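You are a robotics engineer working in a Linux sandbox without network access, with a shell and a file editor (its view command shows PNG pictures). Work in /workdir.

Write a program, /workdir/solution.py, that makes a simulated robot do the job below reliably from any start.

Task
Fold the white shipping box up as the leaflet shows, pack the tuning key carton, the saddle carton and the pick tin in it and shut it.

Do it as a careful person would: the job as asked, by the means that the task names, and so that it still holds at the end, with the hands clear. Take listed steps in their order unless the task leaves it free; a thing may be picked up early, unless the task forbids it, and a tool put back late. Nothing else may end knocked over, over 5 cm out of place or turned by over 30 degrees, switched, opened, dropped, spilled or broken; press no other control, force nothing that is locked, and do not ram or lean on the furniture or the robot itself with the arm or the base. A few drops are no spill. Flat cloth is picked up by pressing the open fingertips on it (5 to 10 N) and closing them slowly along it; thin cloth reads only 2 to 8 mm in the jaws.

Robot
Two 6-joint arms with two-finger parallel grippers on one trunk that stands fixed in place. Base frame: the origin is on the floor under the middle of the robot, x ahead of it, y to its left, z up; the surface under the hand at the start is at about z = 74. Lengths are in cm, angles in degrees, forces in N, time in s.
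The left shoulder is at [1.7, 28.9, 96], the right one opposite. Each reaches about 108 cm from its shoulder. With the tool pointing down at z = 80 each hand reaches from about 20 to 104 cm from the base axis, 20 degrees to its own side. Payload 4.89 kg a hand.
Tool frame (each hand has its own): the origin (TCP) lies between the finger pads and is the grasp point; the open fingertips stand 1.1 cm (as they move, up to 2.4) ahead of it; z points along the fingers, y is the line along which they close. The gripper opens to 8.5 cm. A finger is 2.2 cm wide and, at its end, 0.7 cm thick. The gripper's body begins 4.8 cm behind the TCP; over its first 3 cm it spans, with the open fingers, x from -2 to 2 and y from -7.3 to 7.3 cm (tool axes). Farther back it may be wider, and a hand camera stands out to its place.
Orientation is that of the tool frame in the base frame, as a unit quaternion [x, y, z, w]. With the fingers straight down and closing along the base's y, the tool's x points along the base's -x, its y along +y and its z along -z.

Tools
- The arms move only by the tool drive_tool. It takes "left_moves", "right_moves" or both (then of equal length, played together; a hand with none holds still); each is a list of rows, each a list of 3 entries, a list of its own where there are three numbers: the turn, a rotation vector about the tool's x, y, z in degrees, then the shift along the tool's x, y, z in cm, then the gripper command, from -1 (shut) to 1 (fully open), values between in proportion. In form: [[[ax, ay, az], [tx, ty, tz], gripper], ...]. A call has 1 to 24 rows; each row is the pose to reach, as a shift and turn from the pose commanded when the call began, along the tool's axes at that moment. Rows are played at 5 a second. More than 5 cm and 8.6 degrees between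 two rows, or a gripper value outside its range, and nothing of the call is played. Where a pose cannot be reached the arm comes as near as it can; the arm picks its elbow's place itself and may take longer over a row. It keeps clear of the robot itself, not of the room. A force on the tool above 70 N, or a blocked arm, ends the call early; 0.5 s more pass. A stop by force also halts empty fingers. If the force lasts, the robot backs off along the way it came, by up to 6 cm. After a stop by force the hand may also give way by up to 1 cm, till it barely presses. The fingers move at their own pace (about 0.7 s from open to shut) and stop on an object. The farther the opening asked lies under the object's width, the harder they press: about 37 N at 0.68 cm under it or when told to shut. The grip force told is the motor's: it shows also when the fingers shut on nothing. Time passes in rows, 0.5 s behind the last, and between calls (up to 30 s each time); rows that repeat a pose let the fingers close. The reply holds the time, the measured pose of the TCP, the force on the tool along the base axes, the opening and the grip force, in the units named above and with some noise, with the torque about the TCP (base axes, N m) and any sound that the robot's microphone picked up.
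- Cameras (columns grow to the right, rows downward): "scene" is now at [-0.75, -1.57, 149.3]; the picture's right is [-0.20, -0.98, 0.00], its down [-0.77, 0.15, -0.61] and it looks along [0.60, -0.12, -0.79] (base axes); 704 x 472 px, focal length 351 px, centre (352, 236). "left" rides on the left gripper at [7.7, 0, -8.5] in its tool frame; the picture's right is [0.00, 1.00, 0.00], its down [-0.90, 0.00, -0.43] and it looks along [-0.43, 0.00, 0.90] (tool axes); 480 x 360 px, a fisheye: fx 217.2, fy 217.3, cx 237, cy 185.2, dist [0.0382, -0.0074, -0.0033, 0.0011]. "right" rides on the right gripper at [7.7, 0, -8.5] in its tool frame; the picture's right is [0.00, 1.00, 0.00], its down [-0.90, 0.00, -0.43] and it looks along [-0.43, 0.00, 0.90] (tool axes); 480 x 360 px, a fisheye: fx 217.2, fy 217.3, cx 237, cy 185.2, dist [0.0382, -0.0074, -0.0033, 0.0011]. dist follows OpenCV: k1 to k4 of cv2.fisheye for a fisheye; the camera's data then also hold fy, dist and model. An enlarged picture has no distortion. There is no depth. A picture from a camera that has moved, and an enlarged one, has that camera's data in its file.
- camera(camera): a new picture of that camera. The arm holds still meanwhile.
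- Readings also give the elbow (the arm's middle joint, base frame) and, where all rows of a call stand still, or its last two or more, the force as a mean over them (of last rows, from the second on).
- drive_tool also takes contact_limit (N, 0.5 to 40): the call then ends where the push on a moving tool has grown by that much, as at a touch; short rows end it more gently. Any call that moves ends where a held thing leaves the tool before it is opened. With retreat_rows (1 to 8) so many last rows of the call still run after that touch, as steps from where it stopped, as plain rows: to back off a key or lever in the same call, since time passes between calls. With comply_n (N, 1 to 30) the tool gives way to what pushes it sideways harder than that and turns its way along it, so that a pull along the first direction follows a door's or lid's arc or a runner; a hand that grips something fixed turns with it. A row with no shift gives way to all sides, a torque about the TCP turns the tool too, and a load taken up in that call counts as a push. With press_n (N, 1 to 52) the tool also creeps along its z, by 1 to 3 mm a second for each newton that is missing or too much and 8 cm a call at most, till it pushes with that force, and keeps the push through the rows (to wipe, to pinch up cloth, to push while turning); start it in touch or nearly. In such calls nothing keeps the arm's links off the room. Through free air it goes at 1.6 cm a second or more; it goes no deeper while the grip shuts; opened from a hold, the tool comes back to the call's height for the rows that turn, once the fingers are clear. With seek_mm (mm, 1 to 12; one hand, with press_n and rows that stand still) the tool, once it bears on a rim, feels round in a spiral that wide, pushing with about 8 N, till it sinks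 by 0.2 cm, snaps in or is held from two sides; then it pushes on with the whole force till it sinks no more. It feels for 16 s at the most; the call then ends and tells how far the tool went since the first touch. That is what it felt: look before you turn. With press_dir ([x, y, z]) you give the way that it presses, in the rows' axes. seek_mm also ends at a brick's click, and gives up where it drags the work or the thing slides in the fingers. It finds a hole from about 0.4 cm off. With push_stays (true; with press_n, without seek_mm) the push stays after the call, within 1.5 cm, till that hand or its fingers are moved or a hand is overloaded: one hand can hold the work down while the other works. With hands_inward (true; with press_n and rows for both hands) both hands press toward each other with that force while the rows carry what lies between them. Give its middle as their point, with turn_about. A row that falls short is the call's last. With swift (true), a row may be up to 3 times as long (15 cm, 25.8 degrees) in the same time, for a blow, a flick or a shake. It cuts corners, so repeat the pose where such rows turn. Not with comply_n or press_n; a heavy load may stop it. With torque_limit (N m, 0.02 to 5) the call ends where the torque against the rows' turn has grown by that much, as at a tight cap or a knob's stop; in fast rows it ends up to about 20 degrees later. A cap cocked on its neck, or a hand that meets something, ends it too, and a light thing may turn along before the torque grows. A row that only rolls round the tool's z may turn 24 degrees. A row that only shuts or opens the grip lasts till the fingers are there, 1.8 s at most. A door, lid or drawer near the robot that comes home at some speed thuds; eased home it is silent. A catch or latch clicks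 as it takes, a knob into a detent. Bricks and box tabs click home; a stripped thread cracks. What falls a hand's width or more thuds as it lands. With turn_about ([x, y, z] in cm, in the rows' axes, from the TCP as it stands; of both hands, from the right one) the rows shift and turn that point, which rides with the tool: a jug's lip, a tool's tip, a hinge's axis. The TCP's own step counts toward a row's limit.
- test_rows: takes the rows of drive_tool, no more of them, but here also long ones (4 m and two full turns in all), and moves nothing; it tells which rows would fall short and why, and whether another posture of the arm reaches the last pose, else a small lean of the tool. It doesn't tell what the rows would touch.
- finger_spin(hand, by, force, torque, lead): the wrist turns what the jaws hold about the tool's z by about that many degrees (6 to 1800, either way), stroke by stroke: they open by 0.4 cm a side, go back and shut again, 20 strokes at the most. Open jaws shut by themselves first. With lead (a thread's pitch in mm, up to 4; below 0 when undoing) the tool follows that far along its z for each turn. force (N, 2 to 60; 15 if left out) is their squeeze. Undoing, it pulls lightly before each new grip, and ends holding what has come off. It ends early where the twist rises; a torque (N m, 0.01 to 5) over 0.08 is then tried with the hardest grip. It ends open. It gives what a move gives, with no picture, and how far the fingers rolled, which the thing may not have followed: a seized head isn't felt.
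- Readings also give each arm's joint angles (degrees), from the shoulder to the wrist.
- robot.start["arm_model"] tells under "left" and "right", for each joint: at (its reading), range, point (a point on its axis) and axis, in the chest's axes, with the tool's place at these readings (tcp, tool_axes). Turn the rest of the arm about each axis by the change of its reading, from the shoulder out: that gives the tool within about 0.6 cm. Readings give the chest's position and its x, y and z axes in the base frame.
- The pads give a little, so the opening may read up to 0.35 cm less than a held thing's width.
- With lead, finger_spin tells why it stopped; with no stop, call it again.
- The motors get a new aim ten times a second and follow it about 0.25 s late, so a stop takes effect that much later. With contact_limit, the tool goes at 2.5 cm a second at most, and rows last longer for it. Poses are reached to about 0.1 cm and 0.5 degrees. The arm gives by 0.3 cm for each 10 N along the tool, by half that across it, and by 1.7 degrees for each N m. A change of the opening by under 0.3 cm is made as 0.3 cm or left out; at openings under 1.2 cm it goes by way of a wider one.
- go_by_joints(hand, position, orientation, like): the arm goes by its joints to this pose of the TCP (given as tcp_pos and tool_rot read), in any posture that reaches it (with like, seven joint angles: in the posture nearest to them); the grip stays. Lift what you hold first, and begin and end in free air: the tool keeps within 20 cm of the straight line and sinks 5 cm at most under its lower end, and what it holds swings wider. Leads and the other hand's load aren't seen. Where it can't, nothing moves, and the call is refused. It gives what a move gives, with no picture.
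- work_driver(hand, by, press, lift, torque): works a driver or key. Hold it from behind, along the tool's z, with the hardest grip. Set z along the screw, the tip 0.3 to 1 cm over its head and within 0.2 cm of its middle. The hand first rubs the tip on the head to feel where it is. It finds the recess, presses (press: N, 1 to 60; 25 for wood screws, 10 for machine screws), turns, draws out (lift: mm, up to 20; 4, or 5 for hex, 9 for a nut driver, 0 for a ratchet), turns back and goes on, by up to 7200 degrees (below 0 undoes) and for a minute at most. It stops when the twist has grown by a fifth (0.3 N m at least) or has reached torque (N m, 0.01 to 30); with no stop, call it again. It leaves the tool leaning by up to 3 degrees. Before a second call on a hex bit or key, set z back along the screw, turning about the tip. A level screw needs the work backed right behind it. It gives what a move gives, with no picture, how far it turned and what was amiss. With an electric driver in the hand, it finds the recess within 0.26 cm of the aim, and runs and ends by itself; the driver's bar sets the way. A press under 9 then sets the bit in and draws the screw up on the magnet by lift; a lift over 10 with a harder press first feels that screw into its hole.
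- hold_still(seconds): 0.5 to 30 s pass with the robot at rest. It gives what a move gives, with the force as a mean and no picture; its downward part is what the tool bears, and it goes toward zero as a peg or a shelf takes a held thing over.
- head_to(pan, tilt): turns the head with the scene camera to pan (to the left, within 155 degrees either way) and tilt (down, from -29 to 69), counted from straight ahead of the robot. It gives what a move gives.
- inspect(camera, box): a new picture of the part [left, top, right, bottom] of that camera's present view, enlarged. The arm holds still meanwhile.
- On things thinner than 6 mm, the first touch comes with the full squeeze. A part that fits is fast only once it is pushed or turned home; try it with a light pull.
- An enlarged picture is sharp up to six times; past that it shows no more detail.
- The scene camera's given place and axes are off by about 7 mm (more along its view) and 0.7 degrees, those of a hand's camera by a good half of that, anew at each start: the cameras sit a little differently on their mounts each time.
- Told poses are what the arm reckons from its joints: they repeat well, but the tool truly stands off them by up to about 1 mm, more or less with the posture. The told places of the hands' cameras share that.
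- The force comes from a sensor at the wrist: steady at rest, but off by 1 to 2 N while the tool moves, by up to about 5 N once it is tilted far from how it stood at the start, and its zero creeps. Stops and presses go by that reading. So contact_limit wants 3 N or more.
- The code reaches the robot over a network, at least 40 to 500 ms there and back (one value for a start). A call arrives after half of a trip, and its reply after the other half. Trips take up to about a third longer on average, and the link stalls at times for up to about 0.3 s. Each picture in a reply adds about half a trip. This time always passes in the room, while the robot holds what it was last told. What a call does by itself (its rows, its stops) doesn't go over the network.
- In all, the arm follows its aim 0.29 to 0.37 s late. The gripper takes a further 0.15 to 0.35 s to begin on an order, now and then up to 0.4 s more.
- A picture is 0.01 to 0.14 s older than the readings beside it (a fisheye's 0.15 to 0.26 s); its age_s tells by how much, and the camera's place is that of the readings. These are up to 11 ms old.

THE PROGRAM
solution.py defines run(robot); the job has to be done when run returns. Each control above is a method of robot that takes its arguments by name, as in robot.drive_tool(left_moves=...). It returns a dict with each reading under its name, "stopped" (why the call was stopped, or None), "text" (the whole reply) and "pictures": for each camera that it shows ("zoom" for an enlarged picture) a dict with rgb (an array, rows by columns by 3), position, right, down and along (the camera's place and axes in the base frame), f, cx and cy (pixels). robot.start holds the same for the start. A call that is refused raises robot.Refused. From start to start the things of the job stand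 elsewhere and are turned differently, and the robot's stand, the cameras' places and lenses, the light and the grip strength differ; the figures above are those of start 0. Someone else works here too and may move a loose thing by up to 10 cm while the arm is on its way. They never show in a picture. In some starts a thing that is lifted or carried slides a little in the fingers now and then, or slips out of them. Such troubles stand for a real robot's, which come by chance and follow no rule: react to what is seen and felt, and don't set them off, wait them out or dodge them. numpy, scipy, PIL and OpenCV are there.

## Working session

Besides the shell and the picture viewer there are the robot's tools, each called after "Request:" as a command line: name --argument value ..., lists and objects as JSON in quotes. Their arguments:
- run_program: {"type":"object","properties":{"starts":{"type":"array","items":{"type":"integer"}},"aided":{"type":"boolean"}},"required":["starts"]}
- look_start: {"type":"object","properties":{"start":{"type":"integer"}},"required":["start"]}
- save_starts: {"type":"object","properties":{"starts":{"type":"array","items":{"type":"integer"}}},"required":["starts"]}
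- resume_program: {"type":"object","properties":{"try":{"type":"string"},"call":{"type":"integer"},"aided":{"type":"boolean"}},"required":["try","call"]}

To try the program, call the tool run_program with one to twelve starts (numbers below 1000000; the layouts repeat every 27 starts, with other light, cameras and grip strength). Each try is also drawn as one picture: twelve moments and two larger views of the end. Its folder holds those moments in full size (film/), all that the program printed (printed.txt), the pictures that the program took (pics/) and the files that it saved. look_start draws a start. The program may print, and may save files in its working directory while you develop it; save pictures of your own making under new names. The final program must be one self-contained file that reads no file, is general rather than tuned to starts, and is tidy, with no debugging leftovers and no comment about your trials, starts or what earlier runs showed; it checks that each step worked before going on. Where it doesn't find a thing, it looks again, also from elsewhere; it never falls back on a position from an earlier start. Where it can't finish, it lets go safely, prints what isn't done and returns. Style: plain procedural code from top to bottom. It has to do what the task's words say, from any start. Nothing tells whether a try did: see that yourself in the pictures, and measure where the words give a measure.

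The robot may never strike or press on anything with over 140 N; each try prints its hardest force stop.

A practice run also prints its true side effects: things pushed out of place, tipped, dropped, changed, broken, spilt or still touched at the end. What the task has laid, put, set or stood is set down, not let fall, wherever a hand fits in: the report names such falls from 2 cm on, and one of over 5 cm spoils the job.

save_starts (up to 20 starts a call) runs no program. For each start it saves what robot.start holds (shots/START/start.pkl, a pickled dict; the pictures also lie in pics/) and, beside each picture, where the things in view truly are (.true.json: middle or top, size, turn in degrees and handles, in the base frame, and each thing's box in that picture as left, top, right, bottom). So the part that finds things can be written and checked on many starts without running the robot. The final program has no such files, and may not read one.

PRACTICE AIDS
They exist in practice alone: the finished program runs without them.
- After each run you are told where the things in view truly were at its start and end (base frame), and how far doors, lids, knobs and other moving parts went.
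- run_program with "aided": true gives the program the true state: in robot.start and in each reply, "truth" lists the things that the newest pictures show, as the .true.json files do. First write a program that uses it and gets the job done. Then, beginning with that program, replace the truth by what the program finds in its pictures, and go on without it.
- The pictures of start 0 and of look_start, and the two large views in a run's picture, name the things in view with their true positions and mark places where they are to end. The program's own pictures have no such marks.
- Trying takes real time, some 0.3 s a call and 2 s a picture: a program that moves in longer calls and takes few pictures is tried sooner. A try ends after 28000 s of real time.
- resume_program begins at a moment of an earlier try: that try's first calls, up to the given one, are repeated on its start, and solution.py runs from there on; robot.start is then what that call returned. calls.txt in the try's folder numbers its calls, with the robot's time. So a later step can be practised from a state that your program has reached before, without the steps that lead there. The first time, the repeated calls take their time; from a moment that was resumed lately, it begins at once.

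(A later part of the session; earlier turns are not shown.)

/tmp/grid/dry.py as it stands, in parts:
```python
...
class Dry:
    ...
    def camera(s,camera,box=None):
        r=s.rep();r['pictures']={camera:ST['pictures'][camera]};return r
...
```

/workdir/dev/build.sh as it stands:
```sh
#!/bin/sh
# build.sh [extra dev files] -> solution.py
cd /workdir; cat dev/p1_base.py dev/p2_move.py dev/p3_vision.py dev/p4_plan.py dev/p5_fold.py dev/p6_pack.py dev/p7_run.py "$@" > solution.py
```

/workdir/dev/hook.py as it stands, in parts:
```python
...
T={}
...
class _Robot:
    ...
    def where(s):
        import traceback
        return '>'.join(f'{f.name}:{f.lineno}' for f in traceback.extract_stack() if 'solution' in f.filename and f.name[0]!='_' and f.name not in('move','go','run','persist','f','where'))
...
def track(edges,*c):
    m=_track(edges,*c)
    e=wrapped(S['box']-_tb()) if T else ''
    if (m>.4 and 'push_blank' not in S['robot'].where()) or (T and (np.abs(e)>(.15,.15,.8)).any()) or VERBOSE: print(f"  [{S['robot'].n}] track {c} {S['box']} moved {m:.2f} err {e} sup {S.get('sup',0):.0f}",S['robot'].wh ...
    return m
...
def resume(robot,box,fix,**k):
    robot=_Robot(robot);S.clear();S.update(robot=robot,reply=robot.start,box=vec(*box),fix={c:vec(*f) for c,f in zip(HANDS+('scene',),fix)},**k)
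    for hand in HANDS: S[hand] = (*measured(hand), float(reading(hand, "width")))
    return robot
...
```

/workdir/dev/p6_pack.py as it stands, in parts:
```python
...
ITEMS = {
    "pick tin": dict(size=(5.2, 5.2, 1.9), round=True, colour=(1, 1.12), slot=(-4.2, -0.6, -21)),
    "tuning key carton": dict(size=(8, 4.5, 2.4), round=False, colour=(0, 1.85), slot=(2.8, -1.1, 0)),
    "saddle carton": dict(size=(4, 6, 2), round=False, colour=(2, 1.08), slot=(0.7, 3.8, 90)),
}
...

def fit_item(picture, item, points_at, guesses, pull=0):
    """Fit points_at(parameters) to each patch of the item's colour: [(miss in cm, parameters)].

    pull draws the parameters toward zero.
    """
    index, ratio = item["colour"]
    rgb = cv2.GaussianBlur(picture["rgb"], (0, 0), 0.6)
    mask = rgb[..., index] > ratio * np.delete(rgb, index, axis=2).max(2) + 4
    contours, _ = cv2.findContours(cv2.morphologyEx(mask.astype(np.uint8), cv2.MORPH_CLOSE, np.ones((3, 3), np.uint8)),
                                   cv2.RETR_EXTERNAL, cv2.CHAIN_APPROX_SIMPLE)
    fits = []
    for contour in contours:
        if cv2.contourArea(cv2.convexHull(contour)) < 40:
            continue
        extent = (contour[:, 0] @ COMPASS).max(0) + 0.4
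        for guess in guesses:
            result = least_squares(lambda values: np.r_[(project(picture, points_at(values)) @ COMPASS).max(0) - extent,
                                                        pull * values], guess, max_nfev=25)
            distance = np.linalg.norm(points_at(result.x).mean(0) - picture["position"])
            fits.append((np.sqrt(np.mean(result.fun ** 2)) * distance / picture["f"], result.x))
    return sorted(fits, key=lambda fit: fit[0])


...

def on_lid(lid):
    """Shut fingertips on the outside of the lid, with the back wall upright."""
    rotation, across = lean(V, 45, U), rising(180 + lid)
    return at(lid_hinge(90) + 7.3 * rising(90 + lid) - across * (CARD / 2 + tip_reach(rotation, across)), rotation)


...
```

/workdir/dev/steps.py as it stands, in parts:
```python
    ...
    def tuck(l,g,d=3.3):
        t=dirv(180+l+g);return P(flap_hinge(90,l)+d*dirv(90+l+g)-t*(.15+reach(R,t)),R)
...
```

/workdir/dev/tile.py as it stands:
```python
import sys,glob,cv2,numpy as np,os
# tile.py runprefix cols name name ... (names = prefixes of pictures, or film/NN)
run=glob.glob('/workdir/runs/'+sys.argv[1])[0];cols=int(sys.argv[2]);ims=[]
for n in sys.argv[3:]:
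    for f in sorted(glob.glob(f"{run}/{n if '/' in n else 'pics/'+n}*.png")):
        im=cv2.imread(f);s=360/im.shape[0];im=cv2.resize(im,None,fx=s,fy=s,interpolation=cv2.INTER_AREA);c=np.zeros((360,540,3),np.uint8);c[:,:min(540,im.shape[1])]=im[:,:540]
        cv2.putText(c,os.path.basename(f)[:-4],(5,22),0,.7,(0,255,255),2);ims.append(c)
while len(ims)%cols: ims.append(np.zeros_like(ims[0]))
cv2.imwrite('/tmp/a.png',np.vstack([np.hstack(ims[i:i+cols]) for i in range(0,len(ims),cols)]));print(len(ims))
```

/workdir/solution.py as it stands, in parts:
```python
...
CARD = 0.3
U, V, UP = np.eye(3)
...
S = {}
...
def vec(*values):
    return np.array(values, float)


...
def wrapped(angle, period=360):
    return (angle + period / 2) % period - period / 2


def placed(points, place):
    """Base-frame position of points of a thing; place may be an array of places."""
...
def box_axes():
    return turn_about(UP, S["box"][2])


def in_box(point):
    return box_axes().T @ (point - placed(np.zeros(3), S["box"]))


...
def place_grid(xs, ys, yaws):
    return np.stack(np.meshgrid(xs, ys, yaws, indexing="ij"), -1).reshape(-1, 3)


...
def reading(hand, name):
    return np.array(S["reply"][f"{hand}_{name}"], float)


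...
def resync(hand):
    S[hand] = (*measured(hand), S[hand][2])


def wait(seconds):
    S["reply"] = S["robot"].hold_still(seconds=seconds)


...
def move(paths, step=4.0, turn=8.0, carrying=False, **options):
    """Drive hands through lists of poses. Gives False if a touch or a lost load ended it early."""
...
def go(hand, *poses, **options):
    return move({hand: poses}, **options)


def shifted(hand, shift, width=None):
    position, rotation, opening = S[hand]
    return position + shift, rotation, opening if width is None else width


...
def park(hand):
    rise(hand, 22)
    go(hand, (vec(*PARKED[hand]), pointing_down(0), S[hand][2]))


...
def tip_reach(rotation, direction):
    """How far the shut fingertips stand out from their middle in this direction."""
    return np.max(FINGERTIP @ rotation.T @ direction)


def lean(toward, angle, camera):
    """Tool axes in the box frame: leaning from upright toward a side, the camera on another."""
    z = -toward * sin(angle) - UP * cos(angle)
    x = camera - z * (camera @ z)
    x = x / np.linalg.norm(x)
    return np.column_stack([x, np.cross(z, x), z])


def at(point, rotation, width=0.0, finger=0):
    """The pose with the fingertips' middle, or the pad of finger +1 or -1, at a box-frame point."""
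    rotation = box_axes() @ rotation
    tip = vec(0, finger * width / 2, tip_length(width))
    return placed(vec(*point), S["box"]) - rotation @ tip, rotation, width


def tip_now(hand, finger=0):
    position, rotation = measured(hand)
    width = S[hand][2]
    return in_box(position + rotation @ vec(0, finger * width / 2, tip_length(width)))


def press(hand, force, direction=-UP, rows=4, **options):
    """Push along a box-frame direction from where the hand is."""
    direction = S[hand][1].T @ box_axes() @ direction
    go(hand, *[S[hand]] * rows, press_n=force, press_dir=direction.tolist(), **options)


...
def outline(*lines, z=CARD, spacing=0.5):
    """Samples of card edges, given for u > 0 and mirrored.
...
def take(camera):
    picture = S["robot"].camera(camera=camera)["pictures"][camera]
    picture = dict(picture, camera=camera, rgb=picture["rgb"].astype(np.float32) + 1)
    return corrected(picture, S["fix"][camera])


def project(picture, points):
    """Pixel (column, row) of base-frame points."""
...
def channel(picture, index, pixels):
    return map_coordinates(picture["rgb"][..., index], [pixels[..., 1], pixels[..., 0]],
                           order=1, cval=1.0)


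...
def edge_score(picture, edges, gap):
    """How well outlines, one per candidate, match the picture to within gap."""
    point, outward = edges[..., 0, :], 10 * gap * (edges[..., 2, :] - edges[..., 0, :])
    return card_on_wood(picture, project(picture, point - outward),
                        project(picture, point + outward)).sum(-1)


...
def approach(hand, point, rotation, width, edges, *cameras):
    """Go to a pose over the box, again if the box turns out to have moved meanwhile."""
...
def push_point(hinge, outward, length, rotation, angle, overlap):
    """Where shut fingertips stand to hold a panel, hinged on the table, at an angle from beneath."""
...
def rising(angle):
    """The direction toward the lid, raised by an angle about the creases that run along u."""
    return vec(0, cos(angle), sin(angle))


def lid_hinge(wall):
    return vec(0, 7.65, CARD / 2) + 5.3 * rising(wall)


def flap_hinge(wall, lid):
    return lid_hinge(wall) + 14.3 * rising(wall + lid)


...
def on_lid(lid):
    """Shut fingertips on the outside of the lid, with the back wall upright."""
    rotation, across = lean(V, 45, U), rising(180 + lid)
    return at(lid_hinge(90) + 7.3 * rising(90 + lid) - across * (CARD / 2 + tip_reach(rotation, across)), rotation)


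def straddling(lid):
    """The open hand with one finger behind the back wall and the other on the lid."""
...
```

```bash
cd /workdir; cat > dev/e.py <<'E'
def st(tag):
    S['robot'].camera(camera='scene')
    b=T['box'];g=lambda n:(f"{T[n]['now']:.1f}" if T[n]['time']>S['robot'].t-1.5 else '?') if n in T else '-'
    c=in_box(vec(*b['centre']))
    print(f"[{S['robot'].n}] {tag}: box {c} yaw {wrapped(b['yaw']-S['box'][2]):.1f} tilt {b['tilt']} wall {g('back wall')} lid {g('lid')} flap {g('lid flap')} front {g('front wall')} fL {box_axes().T@reading('left','contact_force')} fR {box_axes().T@reading('right','contact_force')} tipL {tip_now('left')}")
def run(robot):
    if robot.start['time_s']<800: robot=resume(robot,(54,-18.14,178.06),[[-0.23,0.21,-0.5,0.07,-0.05,-0.2],[0.35,-0.06,0.37,0.21,0.06,-0.05],[0.1,-0.34,-0.01,0.03,-0.26,-0.27]])
    else: robot=resume(robot,(53.92,-16.89,178.86),[[-0.23,0.07,-0.32,0.05,-0.5,0.37],[-0.21,0.06,-0.2,0.04,-0.33,0.33],[-0.47,-0.02,0.25,-0.28,0.21,0]])
    approach("left", (0, -7.4, 10), lean(-V, 40, U), 0, tray, "scene");st('start')
    go("left", at((0, -7.3, 6.2), lean(-V, 40, U)), step=2)
    press("left", 12, push_stays=True);st('pressed')
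    rotation = lean(V, 45, U)
    swing = [push_point(vec(0, 7.65, CARD / 2), V, 19.6, rotation, a, 2) for a in np.linspace(24, 88, 18)]
    go("right", at(swing[0] + (0, 6, 16), rotation), at(swing[0] + (0, 5, 3), rotation))
    go("right", *[at(point, rotation) for point in swing]);st('swung')
    go("right", *[on_lid(a) for a in np.linspace(0, 35, 8)], straddling(45), step=1);st('45')
    rotation = lean(-V, 50, U)
    resync("left")
    go("left", shifted("left", 2 * UP), at((0, -10, 7.5), rotation), step=1);st('left off')
    resync("left")
    go("left", at((0, -9.5, 3.5), rotation), at((0, -8.1, 3.5), rotation), step=1);st('left at wall')
    go("right", *[straddling(a) for a in np.linspace(45, 66, 12)], contact_limit=8);st('66')
    go("left", at((0, -12, 4.5), rotation), at((0, -12, 9), rotation), step=1);st('left away')
    track(tray, "left", "scene");st('tracked')
    def tucking(flap):
        across = rising(246 + flap)
        return at(flap_hinge(90, 66) + 3.3 * rising(156 + flap)
                  - across * (CARD / 2 + tip_reach(rotation, across)), rotation)
    go("left", *[tucking(a) for a in np.linspace(45, 98, 14)]);st('flap 98')
    for a in (66,68,70,72,74,76,78,81):
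        ok=move({"right": [straddling(a)],
          "left": [at((0, np.interp(a, [66, 72, 76, 81], [-6.35, -6.6, -6.75, -7.1]),
                       np.interp(a, [66, 74], [8.1, 6.6])), rotation)]}, contact_limit=10);st(f'{a} {ok}')
        take('left');take('right')
E
dev/build.sh dev/hook.py dev/e.py; python3 -c "import ast;ast.parse(open('solution.py').read())"
```

```text
(no output)
```

Request:
resume_program --try "044_start8" --call 448 --aided true

```text
start 8: the program ran to its end; ended at 762 s after 59 calls; force stops 0; side effects: po box lid is still touched; picture: runs/045_start8/film.png
truly, at the start (base frame, cm): white shipping box middle [68.1, -27.9, 74.1], turned 179.0 degrees; tuning key carton middle [50.2, -2.0, 75.2], turned 162.0 degrees; white shipping box inside top [68.1, -28.0, 74.3], turned 179.0 degrees; saddle carton middle [66.7, -1.0, 75.0], turned -142.0 degrees; pick tin middle [91.9, -2.4, 74.9], turned -28.0 degrees; folded yellow t-shirt middle [60.2, 20.5, 77.1], turned -89.0 degrees; white shipping box right back ear middle [57.1, -37.9, 74.1], turned to 0.0 degrees (shut 90.0, open 0.0); white shipping box right side middle [57.3, -27.7, 74.1], turned to -0.0 degrees (shut 90.0, open 0.0); folded yellow t-shirt middle [60.5, 20.9, 75.0], turned -91.0 degrees; white shipping box right lid wing middle [58.0, -48.1, 74.1], turned to 0.0 degrees (shut 90.0, open 0.0); white shipping box back wall middle [67.9, -38.2, 74.1], turned to -0.0 degrees (shut 90.0, open 0.0); white shipping box right front ear middle [57.5, -17.4, 74.1], turned to -0.0 degrees (shut 90.0, open 0.0); white shipping box lid middle [67.7, -48.0, 74.1], turned to 0.0 degrees (shut 90.0, open 0.0); white shipping box front wall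 middle [68.3, -17.5, 74.1], turned to -0.0 degrees (shut 90.0, open 0.0); white shipping box wall top middle [68.3, -14.6, 74.1], turned to -0.0 degrees (shut 90.0, open 0.0); black power plug middle [59.4, -60.8, 74.6], turned -90.0 degrees
truly, at the end (base frame, cm): white shipping box middle [53.8, -18.5, 74.1], turned 178.0 degrees; tuning key carton middle [50.8, -17.2, 75.5], turned 178.0 degrees; white shipping box wall top middle [54.0, -11.2, 79.5], turned to 85.7 degrees (shut 90.0, open 0.0); white shipping box lid flap middle [54.0, -12.1, 79.8], turned to 94.8 degrees (shut 90.0, open 0.0); white shipping box lid middle [53.7, -19.3, 80.7], turned to 81.3 degrees (shut 90.0, open 0.0); white shipping box back wall middle [53.5, -26.2, 76.8], turned to 88.3 degrees (shut 90.0, open 0.0); white shipping box front wall middle [54.0, -10.8, 76.8], turned to 89.5 degrees (shut 90.0, open 0.0); white shipping box right back ear middle [48.3, -25.7, 76.8], turned to 89.5 degrees (shut 90.0, open 0.0); white shipping box right lid wing middle [46.0, -18.4, 78.8], turned to 88.5 degrees (shut 90.0, open 0.0); white shipping box right side middle [45.6, -18.3, 76.8], turned to 89.9 degrees (shut 90.0, open 0.0); folded yellow t-shirt middle [60.2, 20.5, 77.1], turned -89.0 degrees; folded yellow t-shirt middle [60.5, 20.9, 75.0], turned -91.0 degrees; black power plug middle [59.4, -60.8, 74.6], turned -90.0 degrees; box leaflet middle [94.3, -36.5, 87.3], turned -90.0 degrees; black power plug middle [59.4, -64.4, 74.6], turned -90.0 degrees
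truly, parts that move: white shipping box right back ear turns from 90 (shut) to 0 (open) degrees: 0 at the start, -51.3 to 147.4 on the way, 89.5 at the end; white shipping box right side turns from 90 (shut) to 0 (open) degrees: -0 at the start, -0 to 152.6 on the way, 89.9 at the end; white shipping box right lid wing turns from 90 (shut) to 0 (open) degrees: 0 at the start, 0 to 150.1 on the way, 88.5 at the end; white shipping box back wall turns from 90 (shut) to 0 (open) degrees: -0 at the start, -0 to 90.5 on the way, 88.3 at the end; white shipping box right front ear turns from 90 (shut) to 0 (open) degrees: -0 at the start, -51.4 to 145 on the way, 89.6 at the end; white shipping box lid turns from 90 (shut) to 0 (open) degrees: 0 at the start, -3.2 to 81.3 on the way, 81.3 at the end; white shipping box front wall turns from 90 (shut) to 0 (open) degrees: -0 at the start, -0 to 90.5 on the way, 89.5 at the end; white shipping box wall top turns from 90 (shut) to 0 (open) degrees: -0 at the start, -0 to 98.2 on the way, 85.7 at the end
[13] 45: box [0.28 0.87 0.1 ] yaw -0.1 tilt 0 wall 90.5 lid 48.6 flap ? front 89.5 fL [1.95 4.57 0.8 ] fR [ 3.71  2.73 11.1 ] tipL [-0.04 -7.41  3.64]
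[15] left off: box [0.28 0.87 0.1 ] yaw -0.1 tilt 0 wall 90.5 lid 48.5 flap 51.9 front 89.5 fL [2.31 5.58 0.9 ] fR [ 2.89  3.3  10.7 ] tipL [  0.06 -10.02   7.57]
[17] left at wall: box [0.28 0.87 0.1 ] yaw -0.1 tilt 0 wall 90.5 lid 48.4 flap ? front 89.5 fL [2.51 5.59 1.1 ] fR [ 2.01  2.57 10.2 ] tipL [ 0.03 -8.02  3.39]
[19] 66: box [0.29 0.57 0.1 ] yaw -0.1 tilt 0 wall 90.5 lid 65.9 flap 51.9 front 89.5 fL [2.72 5.3  1.2 ] fR [ 0.93  5.03 10.2 ] tipL [ 0.04 -8.02  3.39]
[21] left away: box [0.29 0.47 0.1 ] yaw -0.1 tilt 0 wall 90.5 lid 65.8 flap 51.9 front 89.5 fL [2.69 6.1  0.5 ] fR [0.85 4.33 9.6 ] tipL [ -0.03 -11.94   8.94]
  [24] track ('left', 'scene') [ 54.05 -18.57 178.35] moved 0.55 err [ 0.35 -0.07  0.35] sup 29 []
[25] tracked: box [ 0.35 -0.06  0.1 ] yaw -0.4 tilt 0 wall 90.5 lid 65.8 flap 51.9 front 89.5 fL [2.73 5.98 0.2 ] fR [0.98 4.23 9.9 ] tipL [ -0.01 -12.47   8.94]
[27] flap 98: box [ 0.35 -0.06  0.1 ] yaw -0.4 tilt 0 wall 90.4 lid 68.9 flap 97.0 front 89.5 fL [1.42 2.64 1.7 ] fR [1.1  3.63 9.8 ] tipL [-0.01 -6.64  8.1 ]
[29] 66 True: box [ 0.35 -0.06  0.1 ] yaw -0.4 tilt 0 wall 85.6 lid 74.0 flap 92.5 front 89.5 fL [1.34 2.24 1.5 ] fR [ 2.63  2.48 10.1 ] tipL [-0.01 -6.38  8.06]
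[33] 68 True: box [ 0.35 -0.06  0.1 ] yaw -0.4 tilt 0 wall 85.8 lid 75.2 flap 92.4 front 89.5 fL [2.2  3.46 2.2 ] fR [2.85 1.88 9.5 ] tipL [-0.   -6.47  7.75]
[37] 70 True: box [ 0.35 -0.06  0.1 ] yaw -0.4 tilt 0 wall 86.0 lid 76.6 flap 92.6 front 89.5 fL [1.82 2.95 2.8 ] fR [ 4.11  3.12 10.4 ] tipL [ 0.01 -6.56  7.33]
[41] 72 True: box [ 0.35 -0.06  0.1 ] yaw -0.4 tilt 0 wall 86.1 lid 77.8 flap 93.2 front 89.5 fL [2.6  3.48 1.9 ] fR [3.65 1.71 9.6 ] tipL [-0.01 -6.6   6.97]
[45] 74 True: box [ 0.35 -0.06  0.1 ] yaw -0.4 tilt 0 wall 86.3 lid 78.9 flap 93.4 front 89.5 fL [2.47 4.47 1.7 ] fR [ 3.81  3.11 10.4 ] tipL [-0.01 -6.68  6.61]
[49] 76 True: box [ 0.35 -0.06  0.1 ] yaw -0.4 tilt 0 wall 86.7 lid 78.8 flap 93.7 front 89.5 fL [2.54 5.48 1.3 ] fR [ 2.83  2.58 10.  ] tipL [ 0.04 -6.72  6.51]
[53] 78 True: box [ 0.35 -0.06  0.1 ] yaw -0.4 tilt 0 wall 87.8 lid 78.8 flap 94.9 front 89.5 fL [2.51 6.57 0.9 ] fR [ 0.35  1.71 10.5 ] tipL [ 0.04 -6.83  6.54]
[57] 81 True: box [ 0.25 -0.07  0.1 ] yaw -0.4 tilt 0 wall 88.3 lid 81.3 flap 94.7 front 89.5 fL [2.02 6.46 1.5 ] fR [ 3.42  2.8  10.8 ] tipL [ 0.04 -7.03  6.55]
```

```bash
cd /workdir; head -8 runs/045_start8/printed.txt; ls runs/045_start8/pics | grep png | tr '\n' ' '
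```

```text
  [4] track ('left', 'scene') [ 54.01 -18.04 178.05] moved 0.10 err [0.31 0.06 0.05] sup 37 ['approach:431']
[5] start: box [0.31 0.07 0.1 ] yaw -0.1 tilt 0 wall 38.0 lid - flap - front 89.5 fL [1.54 4.66 1.3 ] fR [-0.11  0.3  -0.6 ] tipL [-0.02 -7.35 10.06]
[8] pressed: box [0.3  0.17 0.1 ] yaw -0.1 tilt 0 wall 38.0 lid 2.4 flap - front 90.4 fL [2.02 2.37 7.2 ] fR [-0.01  0.3  -0.2 ] tipL [-0.1  -7.42  5.45]
[11] swung: box [0.28 0.87 0.1 ] yaw -0.1 tilt 0 wall ? lid 8.0 flap 52.3 front 89.5 fL [2.34 4.88 0.6 ] fR [ 1.47  0.95 -0.9 ] tipL [-0.05 -7.38  3.62]
[13] 45: box [0.28 0.87 0.1 ] yaw -0.1 tilt 0 wall 90.5 lid 48.6 flap ? front 89.5 fL [1.95 4.57 0.8 ] fR [ 3.71  2.73 11.1 ] tipL [-0.04 -7.41  3.64]
[15] left off: box [0.28 0.87 0.1 ] yaw -0.1 tilt 0 wall 90.5 lid 48.5 flap 51.9 front 89.5 fL [2.31 5.58 0.9 ] fR [ 2.89  3.3  10.7 ] tipL [  0.06 -10.02   7.57]
[17] left at wall: box [0.28 0.87 0.1 ] yaw -0.1 tilt 0 wall 90.5 lid 48.4 flap ? front 89.5 fL [2.51 5.59 1.1 ] fR [ 2.01  2.57 10.2 ] tipL [ 0.03 -8.02  3.39]
[19] 66: box [0.29 0.57 0.1 ] yaw -0.1 tilt 0 wall 90.5 lid 65.9 flap 51.9 front 89.5 fL [2.72 5.3  1.2 ] fR [ 0.93  5.03 10.2 ] tipL [ 0.04 -8.02  3.39]
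500_left.png 503_left.png 504_scene.png 505_scene.png 508_scene.png 511_scene.png 513_scene.png 515_scene.png 517_scene.png 519_scene.png 521_scene.png 523_left.png 524_scene.png 525_scene.png 527_scene.png 529_scene.png 530_left.png 531_right.png 533_scene.png 534_left.png 535_right.png 537_scene.png 538_left.png 539_right.png 541_scene.png 542_left.png 543_right.png 545_scene.png 546_left.png 547_right.png 549_scene.png 550_left.png 551_right.png 553_scene.png 554_left.png 555_right.png 557_scene.png 558_left.png 559_right.png 
```

```bash
cd /workdir; python3 dev/tile.py 045_start8 3 513 530 531 542 558 559
```

```text
6
```

View /tmp/a.png

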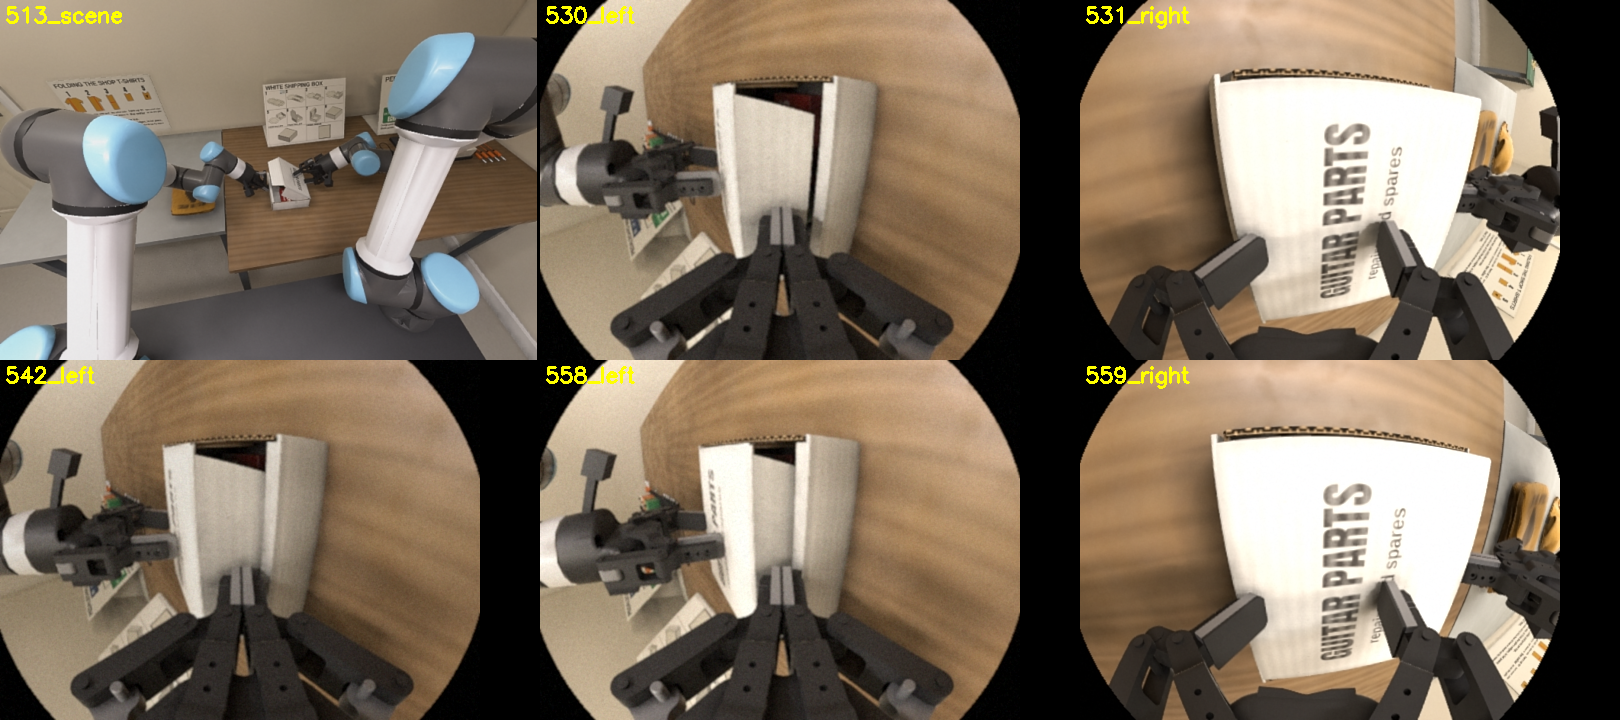

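```bash
cd /workdir
python3 - <<'E'
s=open('dev/p6_pack.py').read()
i=s.index('def on_lid(lid):')
s=s[:i]+'''def straddling(lid, back=0.0):
    """The open hand with one finger behind the back wall and the other on the lid, or this far back from there."""
    rear, width = vec(0, 8, 3.9), 8.4
    for tilt in np.arange(60, 0, -0.1):
        front = rear + width * rising(180 - tilt)
        if min((front + out * rising(180 - tilt) + up * rising(90 - tilt) - lid_hinge(90)) @ rising(lid)
               for out, up in ((0, 0), (0.3, 0), (0.72, 0.6))) < CARD / 2:
            break
    return at((rear + front) / 2 + back * V, lean(V, tilt, U), width)


def bring_lid_over():
    """Swing the lid most of the way down with the right hand, while the left keeps the tray from sliding."""
    rotation = lean(-V, 40, U)
    approach("left", (0, -7.05, 10), rotation, 0, tray, "scene")
    go("left", at((0, -7.05, 6.2), rotation), step=2)
    press("left", 12, push_stays=True)
    pushing = lean(V, 45, U)
    swing = [push_point(vec(0, 7.65, CARD / 2), V, 19.6, pushing, a, 2) for a in np.linspace(24, 88, 18)]
    go("right", at(swing[0] + (0, 6, 16), pushing), at(swing[0] + (0, 5, 3), pushing))
    go("right", *[at(point, pushing) for point in swing])
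    go("right", straddling(45, 4), straddling(45), step=0.7)
    resync("left")
    go("left", shifted("left", 2 * UP), at((0, -10, 7.5), rotation), step=1)
    resync("left")
    rotation = lean(-V, 50, U)
    go("left", at((0, -9.5, 3.5), rotation), at((0, -8.1, 3.5), rotation), step=1)
    wings_in = go("right", *[straddling(a) for a in np.linspace(45, 66, 12)], contact_limit=8)
    go("left", at((0, -12, 4.5), rotation), at((0, -12, 9), rotation), step=1)
    return wings_in


def tuck_flap():
    """Guide the flap behind the front wall as the lid comes down, further inward each time it catches."""
    rotation = lean(-V, 50, U)

    def guiding(flap):
        across = rising(246 + flap)
        return at(flap_hinge(88, 68) + 3.3 * rising(156 + flap)
                  - across * (CARD / 2 + tip_reach(rotation, across)), rotation)

    for inward in (0, 0.25, 0.5):
        track(tray, "left", "scene")
        go("right", straddling(66), step=0.3)
        go("left", *[guiding(a) for a in np.linspace(30, 97, 16)])
        lids = np.linspace(66, 78, 12)
        tips = [(0, np.interp(a, [66, 72, 78], [-6.3, -6.5, -6.7]) + inward, np.interp(a, [66, 72], [8.1, 6.6]))
                for a in lids]
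        tucked = move({"right": [straddling(a) for a in lids], "left": [at(tip, rotation) for tip in tips]},
                      contact_limit=8)
        if not tucked:
            go("right", straddling(66), step=0.3)
        go("left", at((0, -12, 9), rotation), step=1)
        if tucked:
            return True
    return False


def shut_lid():
    """Shut the lid, hold it down while its crease settles and let it go."""
    if bring_lid_over() and tuck_flap():
        go("right", *[straddling(a) for a in np.linspace(78, 92, 12)], contact_limit=15)
        wait(10)
    back = box_axes() @ V
    go("right", shifted("right", back + UP), shifted("right", 12 * back + 14 * UP), step=1)
    return is_shut()


def is_shut():
    """Whether the lid stays down: it hides all items and, seen aslant, does not stand out past the far wall."""
    go("left", at((0, -12, 16), lean(V, 0, U), 8.5))
    park("right")
    go("left", at((6, 0, 14), lean(V, 0, U), 8.5))
    wait(5)
    track(tray, "left", "scene")
    picture = take("left")
    far = outline([(8.1, -7), (8.1, -2)], z=5.45)
    far = far[len(far) // 2:]
    top = project(picture, placed(place_grid(np.arange(-6, 6.1, 0.5), np.arange(-6, 6.1, 0.5), [CARD]), S["box"]))
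    colours = np.stack([channel(picture, i, top) for i in range(3)], -1)
    showing = sum(coloured(colours, item).mean() for item in ITEMS.values())
    S["note"] = showing, edge_score(picture, placed(far, S["box"]), 0.7) / len(far)
    return S["note"][0] < 0.03 and S["note"][1] > 0.5


'''
s=s.replace('''def fit_item(picture, item, points_at, guesses, pull=0):''','''def coloured(rgb, item):
    index, ratio = item["colour"]
    return rgb[..., index] > ratio * np.delete(rgb, index, axis=-1).max(-1) + 4


def fit_item(picture, item, points_at, guesses, pull=0):''')
s=s.replace('''    index, ratio = item["colour"]
    rgb = cv2.GaussianBlur(picture["rgb"], (0, 0), 0.6)
    mask = rgb[..., index] > ratio * np.delete(rgb, index, axis=2).max(2) + 4
    contours, _ = cv2.findContours(cv2.morphologyEx(mask.astype(np.uint8), cv2.MORPH_CLOSE, np.ones((3, 3), np.uint8)),
''','''    mask = coloured(cv2.GaussianBlur(picture["rgb"], (0, 0), 0.6), item).astype(np.uint8)
    contours, _ = cv2.findContours(cv2.morphologyEx(mask, cv2.MORPH_CLOSE, np.ones((3, 3), np.uint8)),
''')
open('dev/p6_pack.py','w').write(s)
E
cat > dev/e.py <<'E'
def st(tag):
    S['robot'].camera(camera='scene')
    b=T['box'];g=lambda n:(f"{T[n]['now']:.1f}" if T[n]['time']>S['robot'].t-1.5 else '?') if n in T else '-'
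    c=in_box(vec(*b['centre']))
    f=lambda h:np.round(box_axes().T@reading(h,'contact_force'))[1:]
    print(f"[{S['robot'].n}] {tag}: box {c[1]:.2f} t{b['tilt']} w {g('back wall')} l {g('lid')} f {g('lid flap')} fL {f('left')} fR {f('right')} L {tip_now('left')[1:]}")
_move=move
def move(paths,*a,**k):
    r=_move(paths,*a,**k)
    w=S['robot'].where()
    if LOG and ('bring' in w or 'tuck' in w or 'shut_lid' in w.split('>')[-1]): st(f"{''.join(h[0] for h in paths)} {w.split('>')[-1][:5]} {'' if r else 'STOP'}")
    return r
LOG=False
def run(robot):
    global LOG
    if robot.start['time_s']<800: robot=resume(robot,(54,-18.14,178.06),[[-0.23,0.21,-0.5,0.07,-0.05,-0.2],[0.35,-0.06,0.37,0.21,0.06,-0.05],[0.1,-0.34,-0.01,0.03,-0.26,-0.27]])
    else: robot=resume(robot,(53.92,-16.89,178.86),[[-0.23,0.07,-0.32,0.05,-0.5,0.37],[-0.21,0.06,-0.2,0.04,-0.33,0.33],[-0.47,-0.02,0.25,-0.28,0.21,0]])
    LOG=True
    print(shut_lid(),S['note']);take('left');st('end');wait(20);st('later')
E
dev/build.sh dev/hook.py dev/e.py; python3 -c "import ast;ast.parse(open('solution.py').read())"
```

```text
(no output)
```

Request:
resume_program --try "044_start8" --call 448 --aided true

```text
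start 8: the program ran to its end; ended at 840 s after 78 calls; force stops 0; side effects: none; picture: runs/046_start8/film.png
truly, at the start (base frame, cm): white shipping box middle [68.1, -27.9, 74.1], turned 179.0 degrees; tuning key carton middle [50.2, -2.0, 75.2], turned 162.0 degrees; white shipping box inside top [68.1, -28.0, 74.3], turned 179.0 degrees; saddle carton middle [66.7, -1.0, 75.0], turned -142.0 degrees; pick tin middle [91.9, -2.4, 74.9], turned -28.0 degrees; folded yellow t-shirt middle [60.2, 20.5, 77.1], turned -89.0 degrees; white shipping box right back ear middle [57.1, -37.9, 74.1], turned to 0.0 degrees (shut 90.0, open 0.0); white shipping box right side middle [57.3, -27.7, 74.1], turned to -0.0 degrees (shut 90.0, open 0.0); folded yellow t-shirt middle [60.5, 20.9, 75.0], turned -91.0 degrees; white shipping box right lid wing middle [58.0, -48.1, 74.1], turned to 0.0 degrees (shut 90.0, open 0.0); white shipping box back wall middle [67.9, -38.2, 74.1], turned to -0.0 degrees (shut 90.0, open 0.0); white shipping box right front ear middle [57.5, -17.4, 74.1], turned to -0.0 degrees (shut 90.0, open 0.0); white shipping box lid middle [67.7, -48.0, 74.1], turned to 0.0 degrees (shut 90.0, open 0.0); white shipping box front wall middle [68.3, -17.5, 74.1], turned to -0.0 degrees (shut 90.0, open 0.0); white shipping box wall top middle [68.3, -14.6, 74.1], turned to -0.0 degrees (shut 90.0, open 0.0); black power plug middle [59.4, -60.8, 74.6], turned -90.0 degrees
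truly, at the end (base frame, cm): white shipping box lid middle [53.7, -18.8, 79.3], turned to 93.5 degrees (shut 90.0, open 0.0); white shipping box right lid wing middle [46.0, -18.5, 77.3], turned to 88.4 degrees (shut 90.0, open 0.0); white shipping box right side middle [45.6, -18.0, 76.8], turned to 89.9 degrees (shut 90.0, open 0.0); white shipping box wall top middle [53.8, -10.8, 79.5], turned to 85.7 degrees (shut 90.0, open 0.0); white shipping box lid flap middle [53.8, -11.6, 77.0], turned to 86.3 degrees (shut 90.0, open 0.0); white shipping box inner wall middle [53.8, -11.2, 76.9], turned to 93.5 degrees (shut 90.0, open 0.0); white shipping box back wall middle [53.6, -25.9, 76.8], turned to 87.7 degrees (shut 90.0, open 0.0); white shipping box front wall middle [53.8, -10.5, 76.8], turned to 89.5 degrees (shut 90.0, open 0.0); white shipping box left lid wing middle [61.5, -18.7, 77.3], turned to 88.8 degrees (shut 90.0, open 0.0); white shipping box left side middle [61.9, -18.2, 76.8], turned to 90.0 degrees (shut 90.0, open 0.0); black power plug middle [59.4, -64.4, 74.6], turned -90.0 degrees; black power plug middle [59.4, -60.8, 74.6], turned -90.0 degrees; black power plug middle [59.4, -67.6, 74.6], turned -90.0 degrees; black power plug middle [59.4, -71.2, 74.6], turned -90.0 degrees; black power plug middle [59.4, -74.4, 74.6], turned -90.0 degrees; black power plug middle [59.4, -78.0, 74.6], turned -90.0 degrees
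truly, parts that move: white shipping box right back ear turns from 90 (shut) to 0 (open) degrees: 0 at the start, 0 to 90.1 on the way, 89.5 at the end; white shipping box right side turns from 90 (shut) to 0 (open) degrees: -0 at the start, -0 to 89.9 on the way, 89.9 at the end; white shipping box right lid wing turns from 90 (shut) to 0 (open) degrees: 0 at the start, 0 to 89 on the way, 88.4 at the end; white shipping box back wall turns from 90 (shut) to 0 (open) degrees: -0 at the start, -0 to 90.5 on the way, 87.7 at the end; white shipping box right front ear turns from 90 (shut) to 0 (open) degrees: -0 at the start, -0 to -0 on the way, -0 at the end; white shipping box lid turns from 90 (shut) to 0 (open) degrees: 0 at the start, 0 to 93.5 on the way, 93.5 at the end; white shipping box front wall turns from 90 (shut) to 0 (open) degrees: -0 at the start, -0 to 90.4 on the way, 89.5 at the end; white shipping box wall top turns from 90 (shut) to 0 (open) degrees: -0 at the start, -0 to 85.7 on the way, 85.7 at the end
 box -0.24 t0 w 90.5 l 42.6 f ? fL [3. 1.] fR [ 3. -0.] L [-8.25  3.55]
[21] r bring : box -0.14 t0 w 90.5 l 64.5 f 52.2 fL [4. 0.] fR [1. 1.] L [-8.22  3.55]
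[23] l bring : box -0.14 t0 w 90.5 l 64.3 f 52.2 fL [6. 1.] fR [1. 1.] L [-12.07   8.98]
  [26] track ('left', 'scene') [ 54.05 -17.87 178.3 ] moved 0.21 err [0.35 0.03 0.3 ] sup 29 ['tuck_flap:1252']
[28] r tuck_ : box -0.06 t0 w 90.5 l 65.1 f 52.2 fL [6. 1.] fR [2. 0.] L [-11.88   8.96]
[30] l tuck_ : box 0.04 t0 w 85.3 l 72.0 f 86.9 fL [4. 2.] fR [ 2. -1.] L [-6.56  8.26]
    [31] stopped in row 11 (right hand): the force on the tool changed by as much as was asked; the shut_lid:1270>tuck_flap:1258
[32] rl tuck_ STOP: box 0.04 t0 w 86.0 l 76.5 f 92.1 fL [5. 2.] fR [2. 3.] L [-6.66  6.66]
[34] r tuck_ : box 0.14 t0 w 86.0 l 76.3 f 90.7 fL [5. 1.] fR [ 1. -1.] L [-6.66  6.67]
[36] l tuck_ : box 0.14 t0 w 85.9 l 76.3 f 90.6 fL [6. 0.] fR [ 1. -1.] L [-12.01   8.95]
  [39] track ('left', 'scene') [ 54.06 -18.07 178.42] moved 0.21 err [ 0.26 -0.07  0.42] sup 30 ['tuck_flap:1252']
[41] r tuck_ : box -0.07 t0 w 85.9 l 76.2 f 90.6 fL [6. 0.] fR [ 0. -0.] L [-12.2    8.93]
[43] l tuck_ : box -0.07 t0 w 85.9 l 76.2 f 90.6 fL [6. 1.] fR [ 0. -1.] L [-6.5   8.14]
    [44] stopped in row 4 (left hand): the force on the tool changed by as much as was asked; the c shut_lid:1270>tuck_flap:1258
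[45] rl tuck_ STOP: box 0.24 t0 w 85.9 l 75.8 f 88.8 fL [3. 2.] fR [ 3. -1.] L [-6.2   7.94]
[47] r tuck_ : box 0.23 t0 w 85.8 l 75.4 f 93.4 fL [2. 2.] fR [ 4. -3.] L [-6.14  8.  ]
[49] l tuck_ : box 0.03 t0 w 87.2 l 68.9 f 52.8 fL [6. 0.] fR [ 1. -0.] L [-11.87   8.96]
  [52] track ('left', 'scene') [ 54.06 -18.16 179.1 ] moved 0.26 err [ 0.26 -0.06  0.1 ] sup 29 ['tuck_flap:1252']
[54] r tuck_ : box -0.05 t0 w 86.9 l 69.4 f 52.7 fL [6. 1.] fR [ 0. -0.] L [-11.93   8.98]
[56] l tuck_ : box 0.05 t0 w 85.2 l 71.9 f 92.0 fL [3. 3.] fR [ 2. -2.] L [-6.36  8.17]
[58] rl tuck_ : box 0.05 t0 w 86.4 l 79.3 f 105.3 fL [ 2. -1.] fR [4. 3.] L [-6.11  6.45]
[60] l tuck_ : box 0.05 t0 w 86.9 l 80.1 f 93.8 fL [6. 1.] fR [2. 1.] L [-11.82   9.  ]
[62] r shut_ : box -0.05 t0 w 87.7 l 93.5 f 86.3 fL [6. 1.] fR [-0.  0.] L [-11.81   9.01]
[65] r shut_ : box -0.05 t0 w 87.7 l 93.5 f 86.3 fL [6. 1.] fR [-0. -0.] L [-11.8    9.01]
True (np.float64(0.0), np.float32(0.9011599))
[76] end: box -0.02 t0 w 87.7 l 93.5 f 86.3 fL [0. 0.] fR [ 1. -0.] L [ 0.17 14.02]
[78] later: box -0.02 t0 w 87.7 l 93.5 f 86.3 fL [0. 0.] fR [ 0. -0.] L [ 0.17 14.02]
```

```bash
cd /workdir; head -12 runs/046_start8/printed.txt
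python3 - <<'E'
s=open('dev/p6_pack.py').read()
s=s.replace('''        tips = [(0, np.interp(a, [66, 72, 78], [-6.3, -6.5, -6.7]) + inward, np.interp(a, [66, 72], [8.1, 6.6]))
                for a in lids]''','''        tips = [(0, np.interp(a, [66, 73, 78], [-5.95, -6.2, -6.5]) + inward, np.interp(a, [66, 72], [8.1, 6.6]))
                for a in lids]''').replace("np.linspace(30, 97, 16)","np.linspace(30, 104, 16)")
open('dev/p6_pack.py','w').write(s)
s=open('dev/e.py').read()
s=s.replace("    LOG=True\n","""    bring_lid_over();go("right", *[straddling(a) for a in np.linspace(66, 88, 12)], contact_limit=12);wait(10);st('fail')
    back = box_axes() @ V
    go("right", shifted("right", back + UP), shifted("right", 12 * back + 14 * UP), step=1)
    print(is_shut(),S['note']);st('failed')
    LOG=True
""")
open('dev/e.py','w').write(s)
E
dev/build.sh dev/hook.py dev/e.py
```

```text
[2] l appro : box -0.03 t0 w 38.0 l 2.5 f - fL [5. 1.] fR [ 0. -1.] L [-7.06 10.06]
  [5] track ('left', 'scene') [ 54.01 -18.05 178.06] moved 0.09 err [0.31 0.05 0.06] sup 37 ['approach:431']
[7] l bring : box 0.06 t0 w 38.0 l 2.5 f - fL [5. 1.] fR [ 0. -1.] L [-7.11  6.21]
[9] l press : box 0.06 t0 w 38.0 l 2.5 f - fL [ 4. 12.] fR [ 1. -1.] L [-7.05  5.73]
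[11] r bring : box 0.06 t0 w ? l 2.5 f 52.4 fL [ 4. 12.] fR [1. 0.] L [-7.05  5.73]
[13] r bring : box 0.06 t0 w 83.0 l 7.8 f 52.3 fL [ 5. 12.] fR [ 1. -1.] L [-7.05  5.73]
[15] r bring : box 0.06 t0 w 90.5 l 41.8 f 52.3 fL [ 4. 12.] fR [ 4. -0.] L [-7.07  5.73]
[17] l bring : box -1.35 t0 w 90.5 l 35.4 f 52.3 fL [4. 1.] fR [ 2. -0.] L [-9.99  7.  ]
[19] l bring : box -0.24 t0 w 90.5 l 42.6 f ? fL [3. 1.] fR [ 3. -0.] L [-8.25  3.55]
[21] r bring : box -0.14 t0 w 90.5 l 64.5 f 52.2 fL [4. 0.] fR [1. 1.] L [-8.22  3.55]
[23] l bring : box -0.14 t0 w 90.5 l 64.3 f 52.2 fL [6. 1.] fR [1. 1.] L [-12.07   8.98]
  [26] track ('left', 'scene') [ 54.05 -17.87 178.3 ] moved 0.21 err [0.35 0.03 0.3 ] sup 29 ['tuck_flap:1252']
```

Request:
resume_program --try "044_start8" --call 448 --aided true

```text
start 8: the program ran to its end; ended at 848 s after 64 calls; force stops 0; side effects: none; picture: runs/047_start8/film.png
truly, at the start (base frame, cm): white shipping box middle [68.1, -27.9, 74.1], turned 179.0 degrees; tuning key carton middle [50.2, -2.0, 75.2], turned 162.0 degrees; white shipping box inside top [68.1, -28.0, 74.3], turned 179.0 degrees; saddle carton middle [66.7, -1.0, 75.0], turned -142.0 degrees; pick tin middle [91.9, -2.4, 74.9], turned -28.0 degrees; folded yellow t-shirt middle [60.2, 20.5, 77.1], turned -89.0 degrees; white shipping box right back ear middle [57.1, -37.9, 74.1], turned to 0.0 degrees (shut 90.0, open 0.0); white shipping box right side middle [57.3, -27.7, 74.1], turned to -0.0 degrees (shut 90.0, open 0.0); folded yellow t-shirt middle [60.5, 20.9, 75.0], turned -91.0 degrees; white shipping box right lid wing middle [58.0, -48.1, 74.1], turned to 0.0 degrees (shut 90.0, open 0.0); white shipping box back wall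 middle [67.9, -38.2, 74.1], turned to -0.0 degrees (shut 90.0, open 0.0); white shipping box right front ear middle [57.5, -17.4, 74.1], turned to -0.0 degrees (shut 90.0, open 0.0); white shipping box lid middle [67.7, -48.0, 74.1], turned to 0.0 degrees (shut 90.0, open 0.0); white shipping box front wall middle [68.3, -17.5, 74.1], turned to -0.0 degrees (shut 90.0, open 0.0); white shipping box wall top middle [68.3, -14.6, 74.1], turned to -0.0 degrees (shut 90.0, open 0.0); black power plug middle [59.4, -60.8, 74.6], turned -90.0 degrees
truly, at the end (base frame, cm): white shipping box middle [54.0, -11.0, 74.1], turned 179.0 degrees; tuning key carton middle [51.0, -9.8, 75.5], turned 179.0 degrees; white shipping box inside top [54.0, -11.2, 74.3], turned 179.0 degrees; saddle carton middle [53.6, -15.3, 75.3], turned -2.0 degrees; pick tin middle [58.4, -10.9, 75.3], turned -50.0 degrees; white shipping box right lid wing middle [46.0, -23.0, 85.0], turned to 88.5 degrees (shut 90.0, open 0.0); white shipping box lid middle [53.7, -25.0, 84.1], turned to 38.3 degrees (shut 90.0, open 0.0); white shipping box lid flap middle [53.7, -26.1, 92.9], turned to 41.7 degrees (shut 90.0, open 0.0); white shipping box right back ear middle [48.6, -18.4, 76.8], turned to 85.6 degrees (shut 90.0, open 0.0); white shipping box right side middle [45.9, -10.8, 76.8], turned to 89.8 degrees (shut 90.0, open 0.0); white shipping box back wall middle [53.8, -20.8, 75.7], turned to 35.2 degrees (shut 90.0, open 0.0); white shipping box left lid wing middle [61.5, -23.4, 85.0], turned to 88.6 degrees (shut 90.0, open 0.0); white shipping box left back ear middle [59.1, -18.7, 76.8], turned to 85.6 degrees (shut 90.0, open 0.0); white shipping box wall top middle [54.2, -3.7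, 79.4], turned to 94.3 degrees (shut 90.0, open 0.0); white shipping box inner wall middle [54.2, -4.0, 76.8], turned to 84.9 degrees (shut 90.0, open 0.0); white shipping box left side middle [62.2, -11.2, 76.8], turned to 89.8 degrees (shut 90.0, open 0.0)
truly, parts that move: white shipping box right back ear turns from 90 (shut) to 0 (open) degrees: 0 at the start, 0 to 90.3 on the way, 85.6 at the end; white shipping box right side turns from 90 (shut) to 0 (open) degrees: -0 at the start, -0 to 89.9 on the way, 89.8 at the end; white shipping box right lid wing turns from 90 (shut) to 0 (open) degrees: 0 at the start, 0 to 89 on the way, 88.5 at the end; white shipping box back wall turns from 90 (shut) to 0 (open) degrees: -0 at the start, -0 to 90.5 on the way, 35.2 at the end; white shipping box right front ear turns from 90 (shut) to 0 (open) degrees: -0 at the start, -0 to -0 on the way, -0 at the end; white shipping box lid turns from 90 (shut) to 0 (open) degrees: 0 at the start, 0 to 86 on the way, 38.3 at the end; white shipping box front wall turns from 90 (shut) to 0 (open) degrees: -0 at the start, -0 to 90.4 on the way, 89.5 at the end; white shipping box wall top turns from 90 (shut) to 0 (open) degrees: -0 at the start, -0 to 95.1 on the way, 94.3 at the end
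  [4] track ('left', 'scene') [ 54.01 -18.05 178.08] moved 0.09 err [0.31 0.05 0.08] sup 39 ['approach:431']
[16] fail: box -0.24 t0 w 90.5 l 86.0 f 34.3 fL [6. 1.] fR [1. 4.] L [-12.02   8.97]
False (np.float64(0.352), np.float32(0.85269415))
[27] failed: box -0.02 t0 w 45.8 l 47.5 f 40.3 fL [0. 1.] fR [ 0. -0.] L [ 0.19 14.  ]
[29] l appro : box -0.02 t0 w ? l 47.5 f 40.3 fL [5. 0.] fR [ 0. -1.] L [-7.05 10.  ]
  [32] track ('left', 'scene') [ 54.02 -17.81 178.06] moved 0.21 err [ 0.22 -0.01  0.06] sup 33 ['approach:431']
[34] l bring : box -0.00 t0 w 45.8 l 47.5 f ? fL [4. 1.] fR [ 0. -1.] L [-7.12  6.19]
[36] l press : box -0.00 t0 w 45.8 l 47.5 f ? fL [ 4. 11.] fR [ 0. -0.] L [-7.08  5.74]
[38] r bring : box -0.00 t0 w 45.8 l ? f ? fL [ 4. 12.] fR [ 0. -0.] L [-7.08  5.74]
[40] r bring : box -0.00 t0 w 51.6 l 50.1 f 40.3 fL [ 5. 12.] fR [ 1. -1.] L [-7.09  5.74]
[42] r bring : box -4.21 t0 w 61.4 l 59.7 f ? fL [4. 1.] fR [ 1. -0.] L [-7.03  3.99]
[44] l bring : box -4.21 t0 w 61.5 l 59.6 f 40.6 fL [5. 1.] fR [ 1. -1.] L [-10.02   7.26]
[46] l bring : box -4.31 t0 w 61.5 l 59.3 f ? fL [ 7. 26.] fR [ 1. -1.] L [-8.1   4.54]
    [47] stopped in row 6 (right hand): the force on the tool changed by as much as was asked; the  shut_lid:1270>bring_lid_over:1237
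[48] r bring STOP: box -4.40 t0 w 62.3 l 59.3 f ? fL [6. 1.] fR [ 2. -0.] L [-8.14  4.49]
[50] l bring : box -6.81 t0 w 53.6 l 53.5 f 40.6 fL [5. 0.] fR [ 1. -1.] L [-12.05  10.03]
[52] r shut_ : box -6.81 t0 w ? l 52.3 f 40.6 fL [5. 0.] fR [ 1. -1.] L [-12.05  10.02]
  [59] track ('left', 'scene') [ 54.09 -10.93 178.86] moved 6.89 err [ 0.09  0.07 -0.14] sup 32 ['is_shut:1284']
False (np.float64(0.42719999999999997), np.float32(0.31379533))
[62] end: box 0.07 t0 w 35.2 l 38.3 f 41.7 fL [-0.  1.] fR [ 0. -1.] L [ 6.85 13.96]
[64] later: box 0.07 t0 w 35.2 l 38.3 f 41.7 fL [-0.  0.] fR [ 0. -1.] L [ 6.85 13.96]
```

```bash
cd /workdir
python3 - <<'E'
s=open('dev/p6_pack.py').read()
s=s.replace('''    go("left", shifted("left", 2 * UP), at((0, -10, 7.5), rotation), step=1)''','''    go("left", shifted("left", 2 * UP), at((0, -11.5, 8), rotation), step=1)''')
s=s.replace('''at((0, -9.5, 3.5), rotation), at((0, -8.1, 3.5), rotation), step=1)
    wings_in = go("right", *[straddling(a) for a in np.linspace(45, 66, 12)], contact_limit=8)''','''at((0, -11.5, 3.5), rotation), at((0, -8, 3.5), rotation), step=0.7)
    wings_in = go("right", *[straddling(a) for a in np.linspace(45, 66, 12)], contact_limit=12)''')
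open('dev/p6_pack.py','w').write(s)
s=open('dev/e.py').read()
i=s.index("    bring_lid_over();");j=s.index("    LOG=True\n")
s=s[:i]+s[j:]
open('dev/e.py','w').write(s)
E
dev/build.sh dev/hook.py dev/e.py
```

```text
(no output)
```

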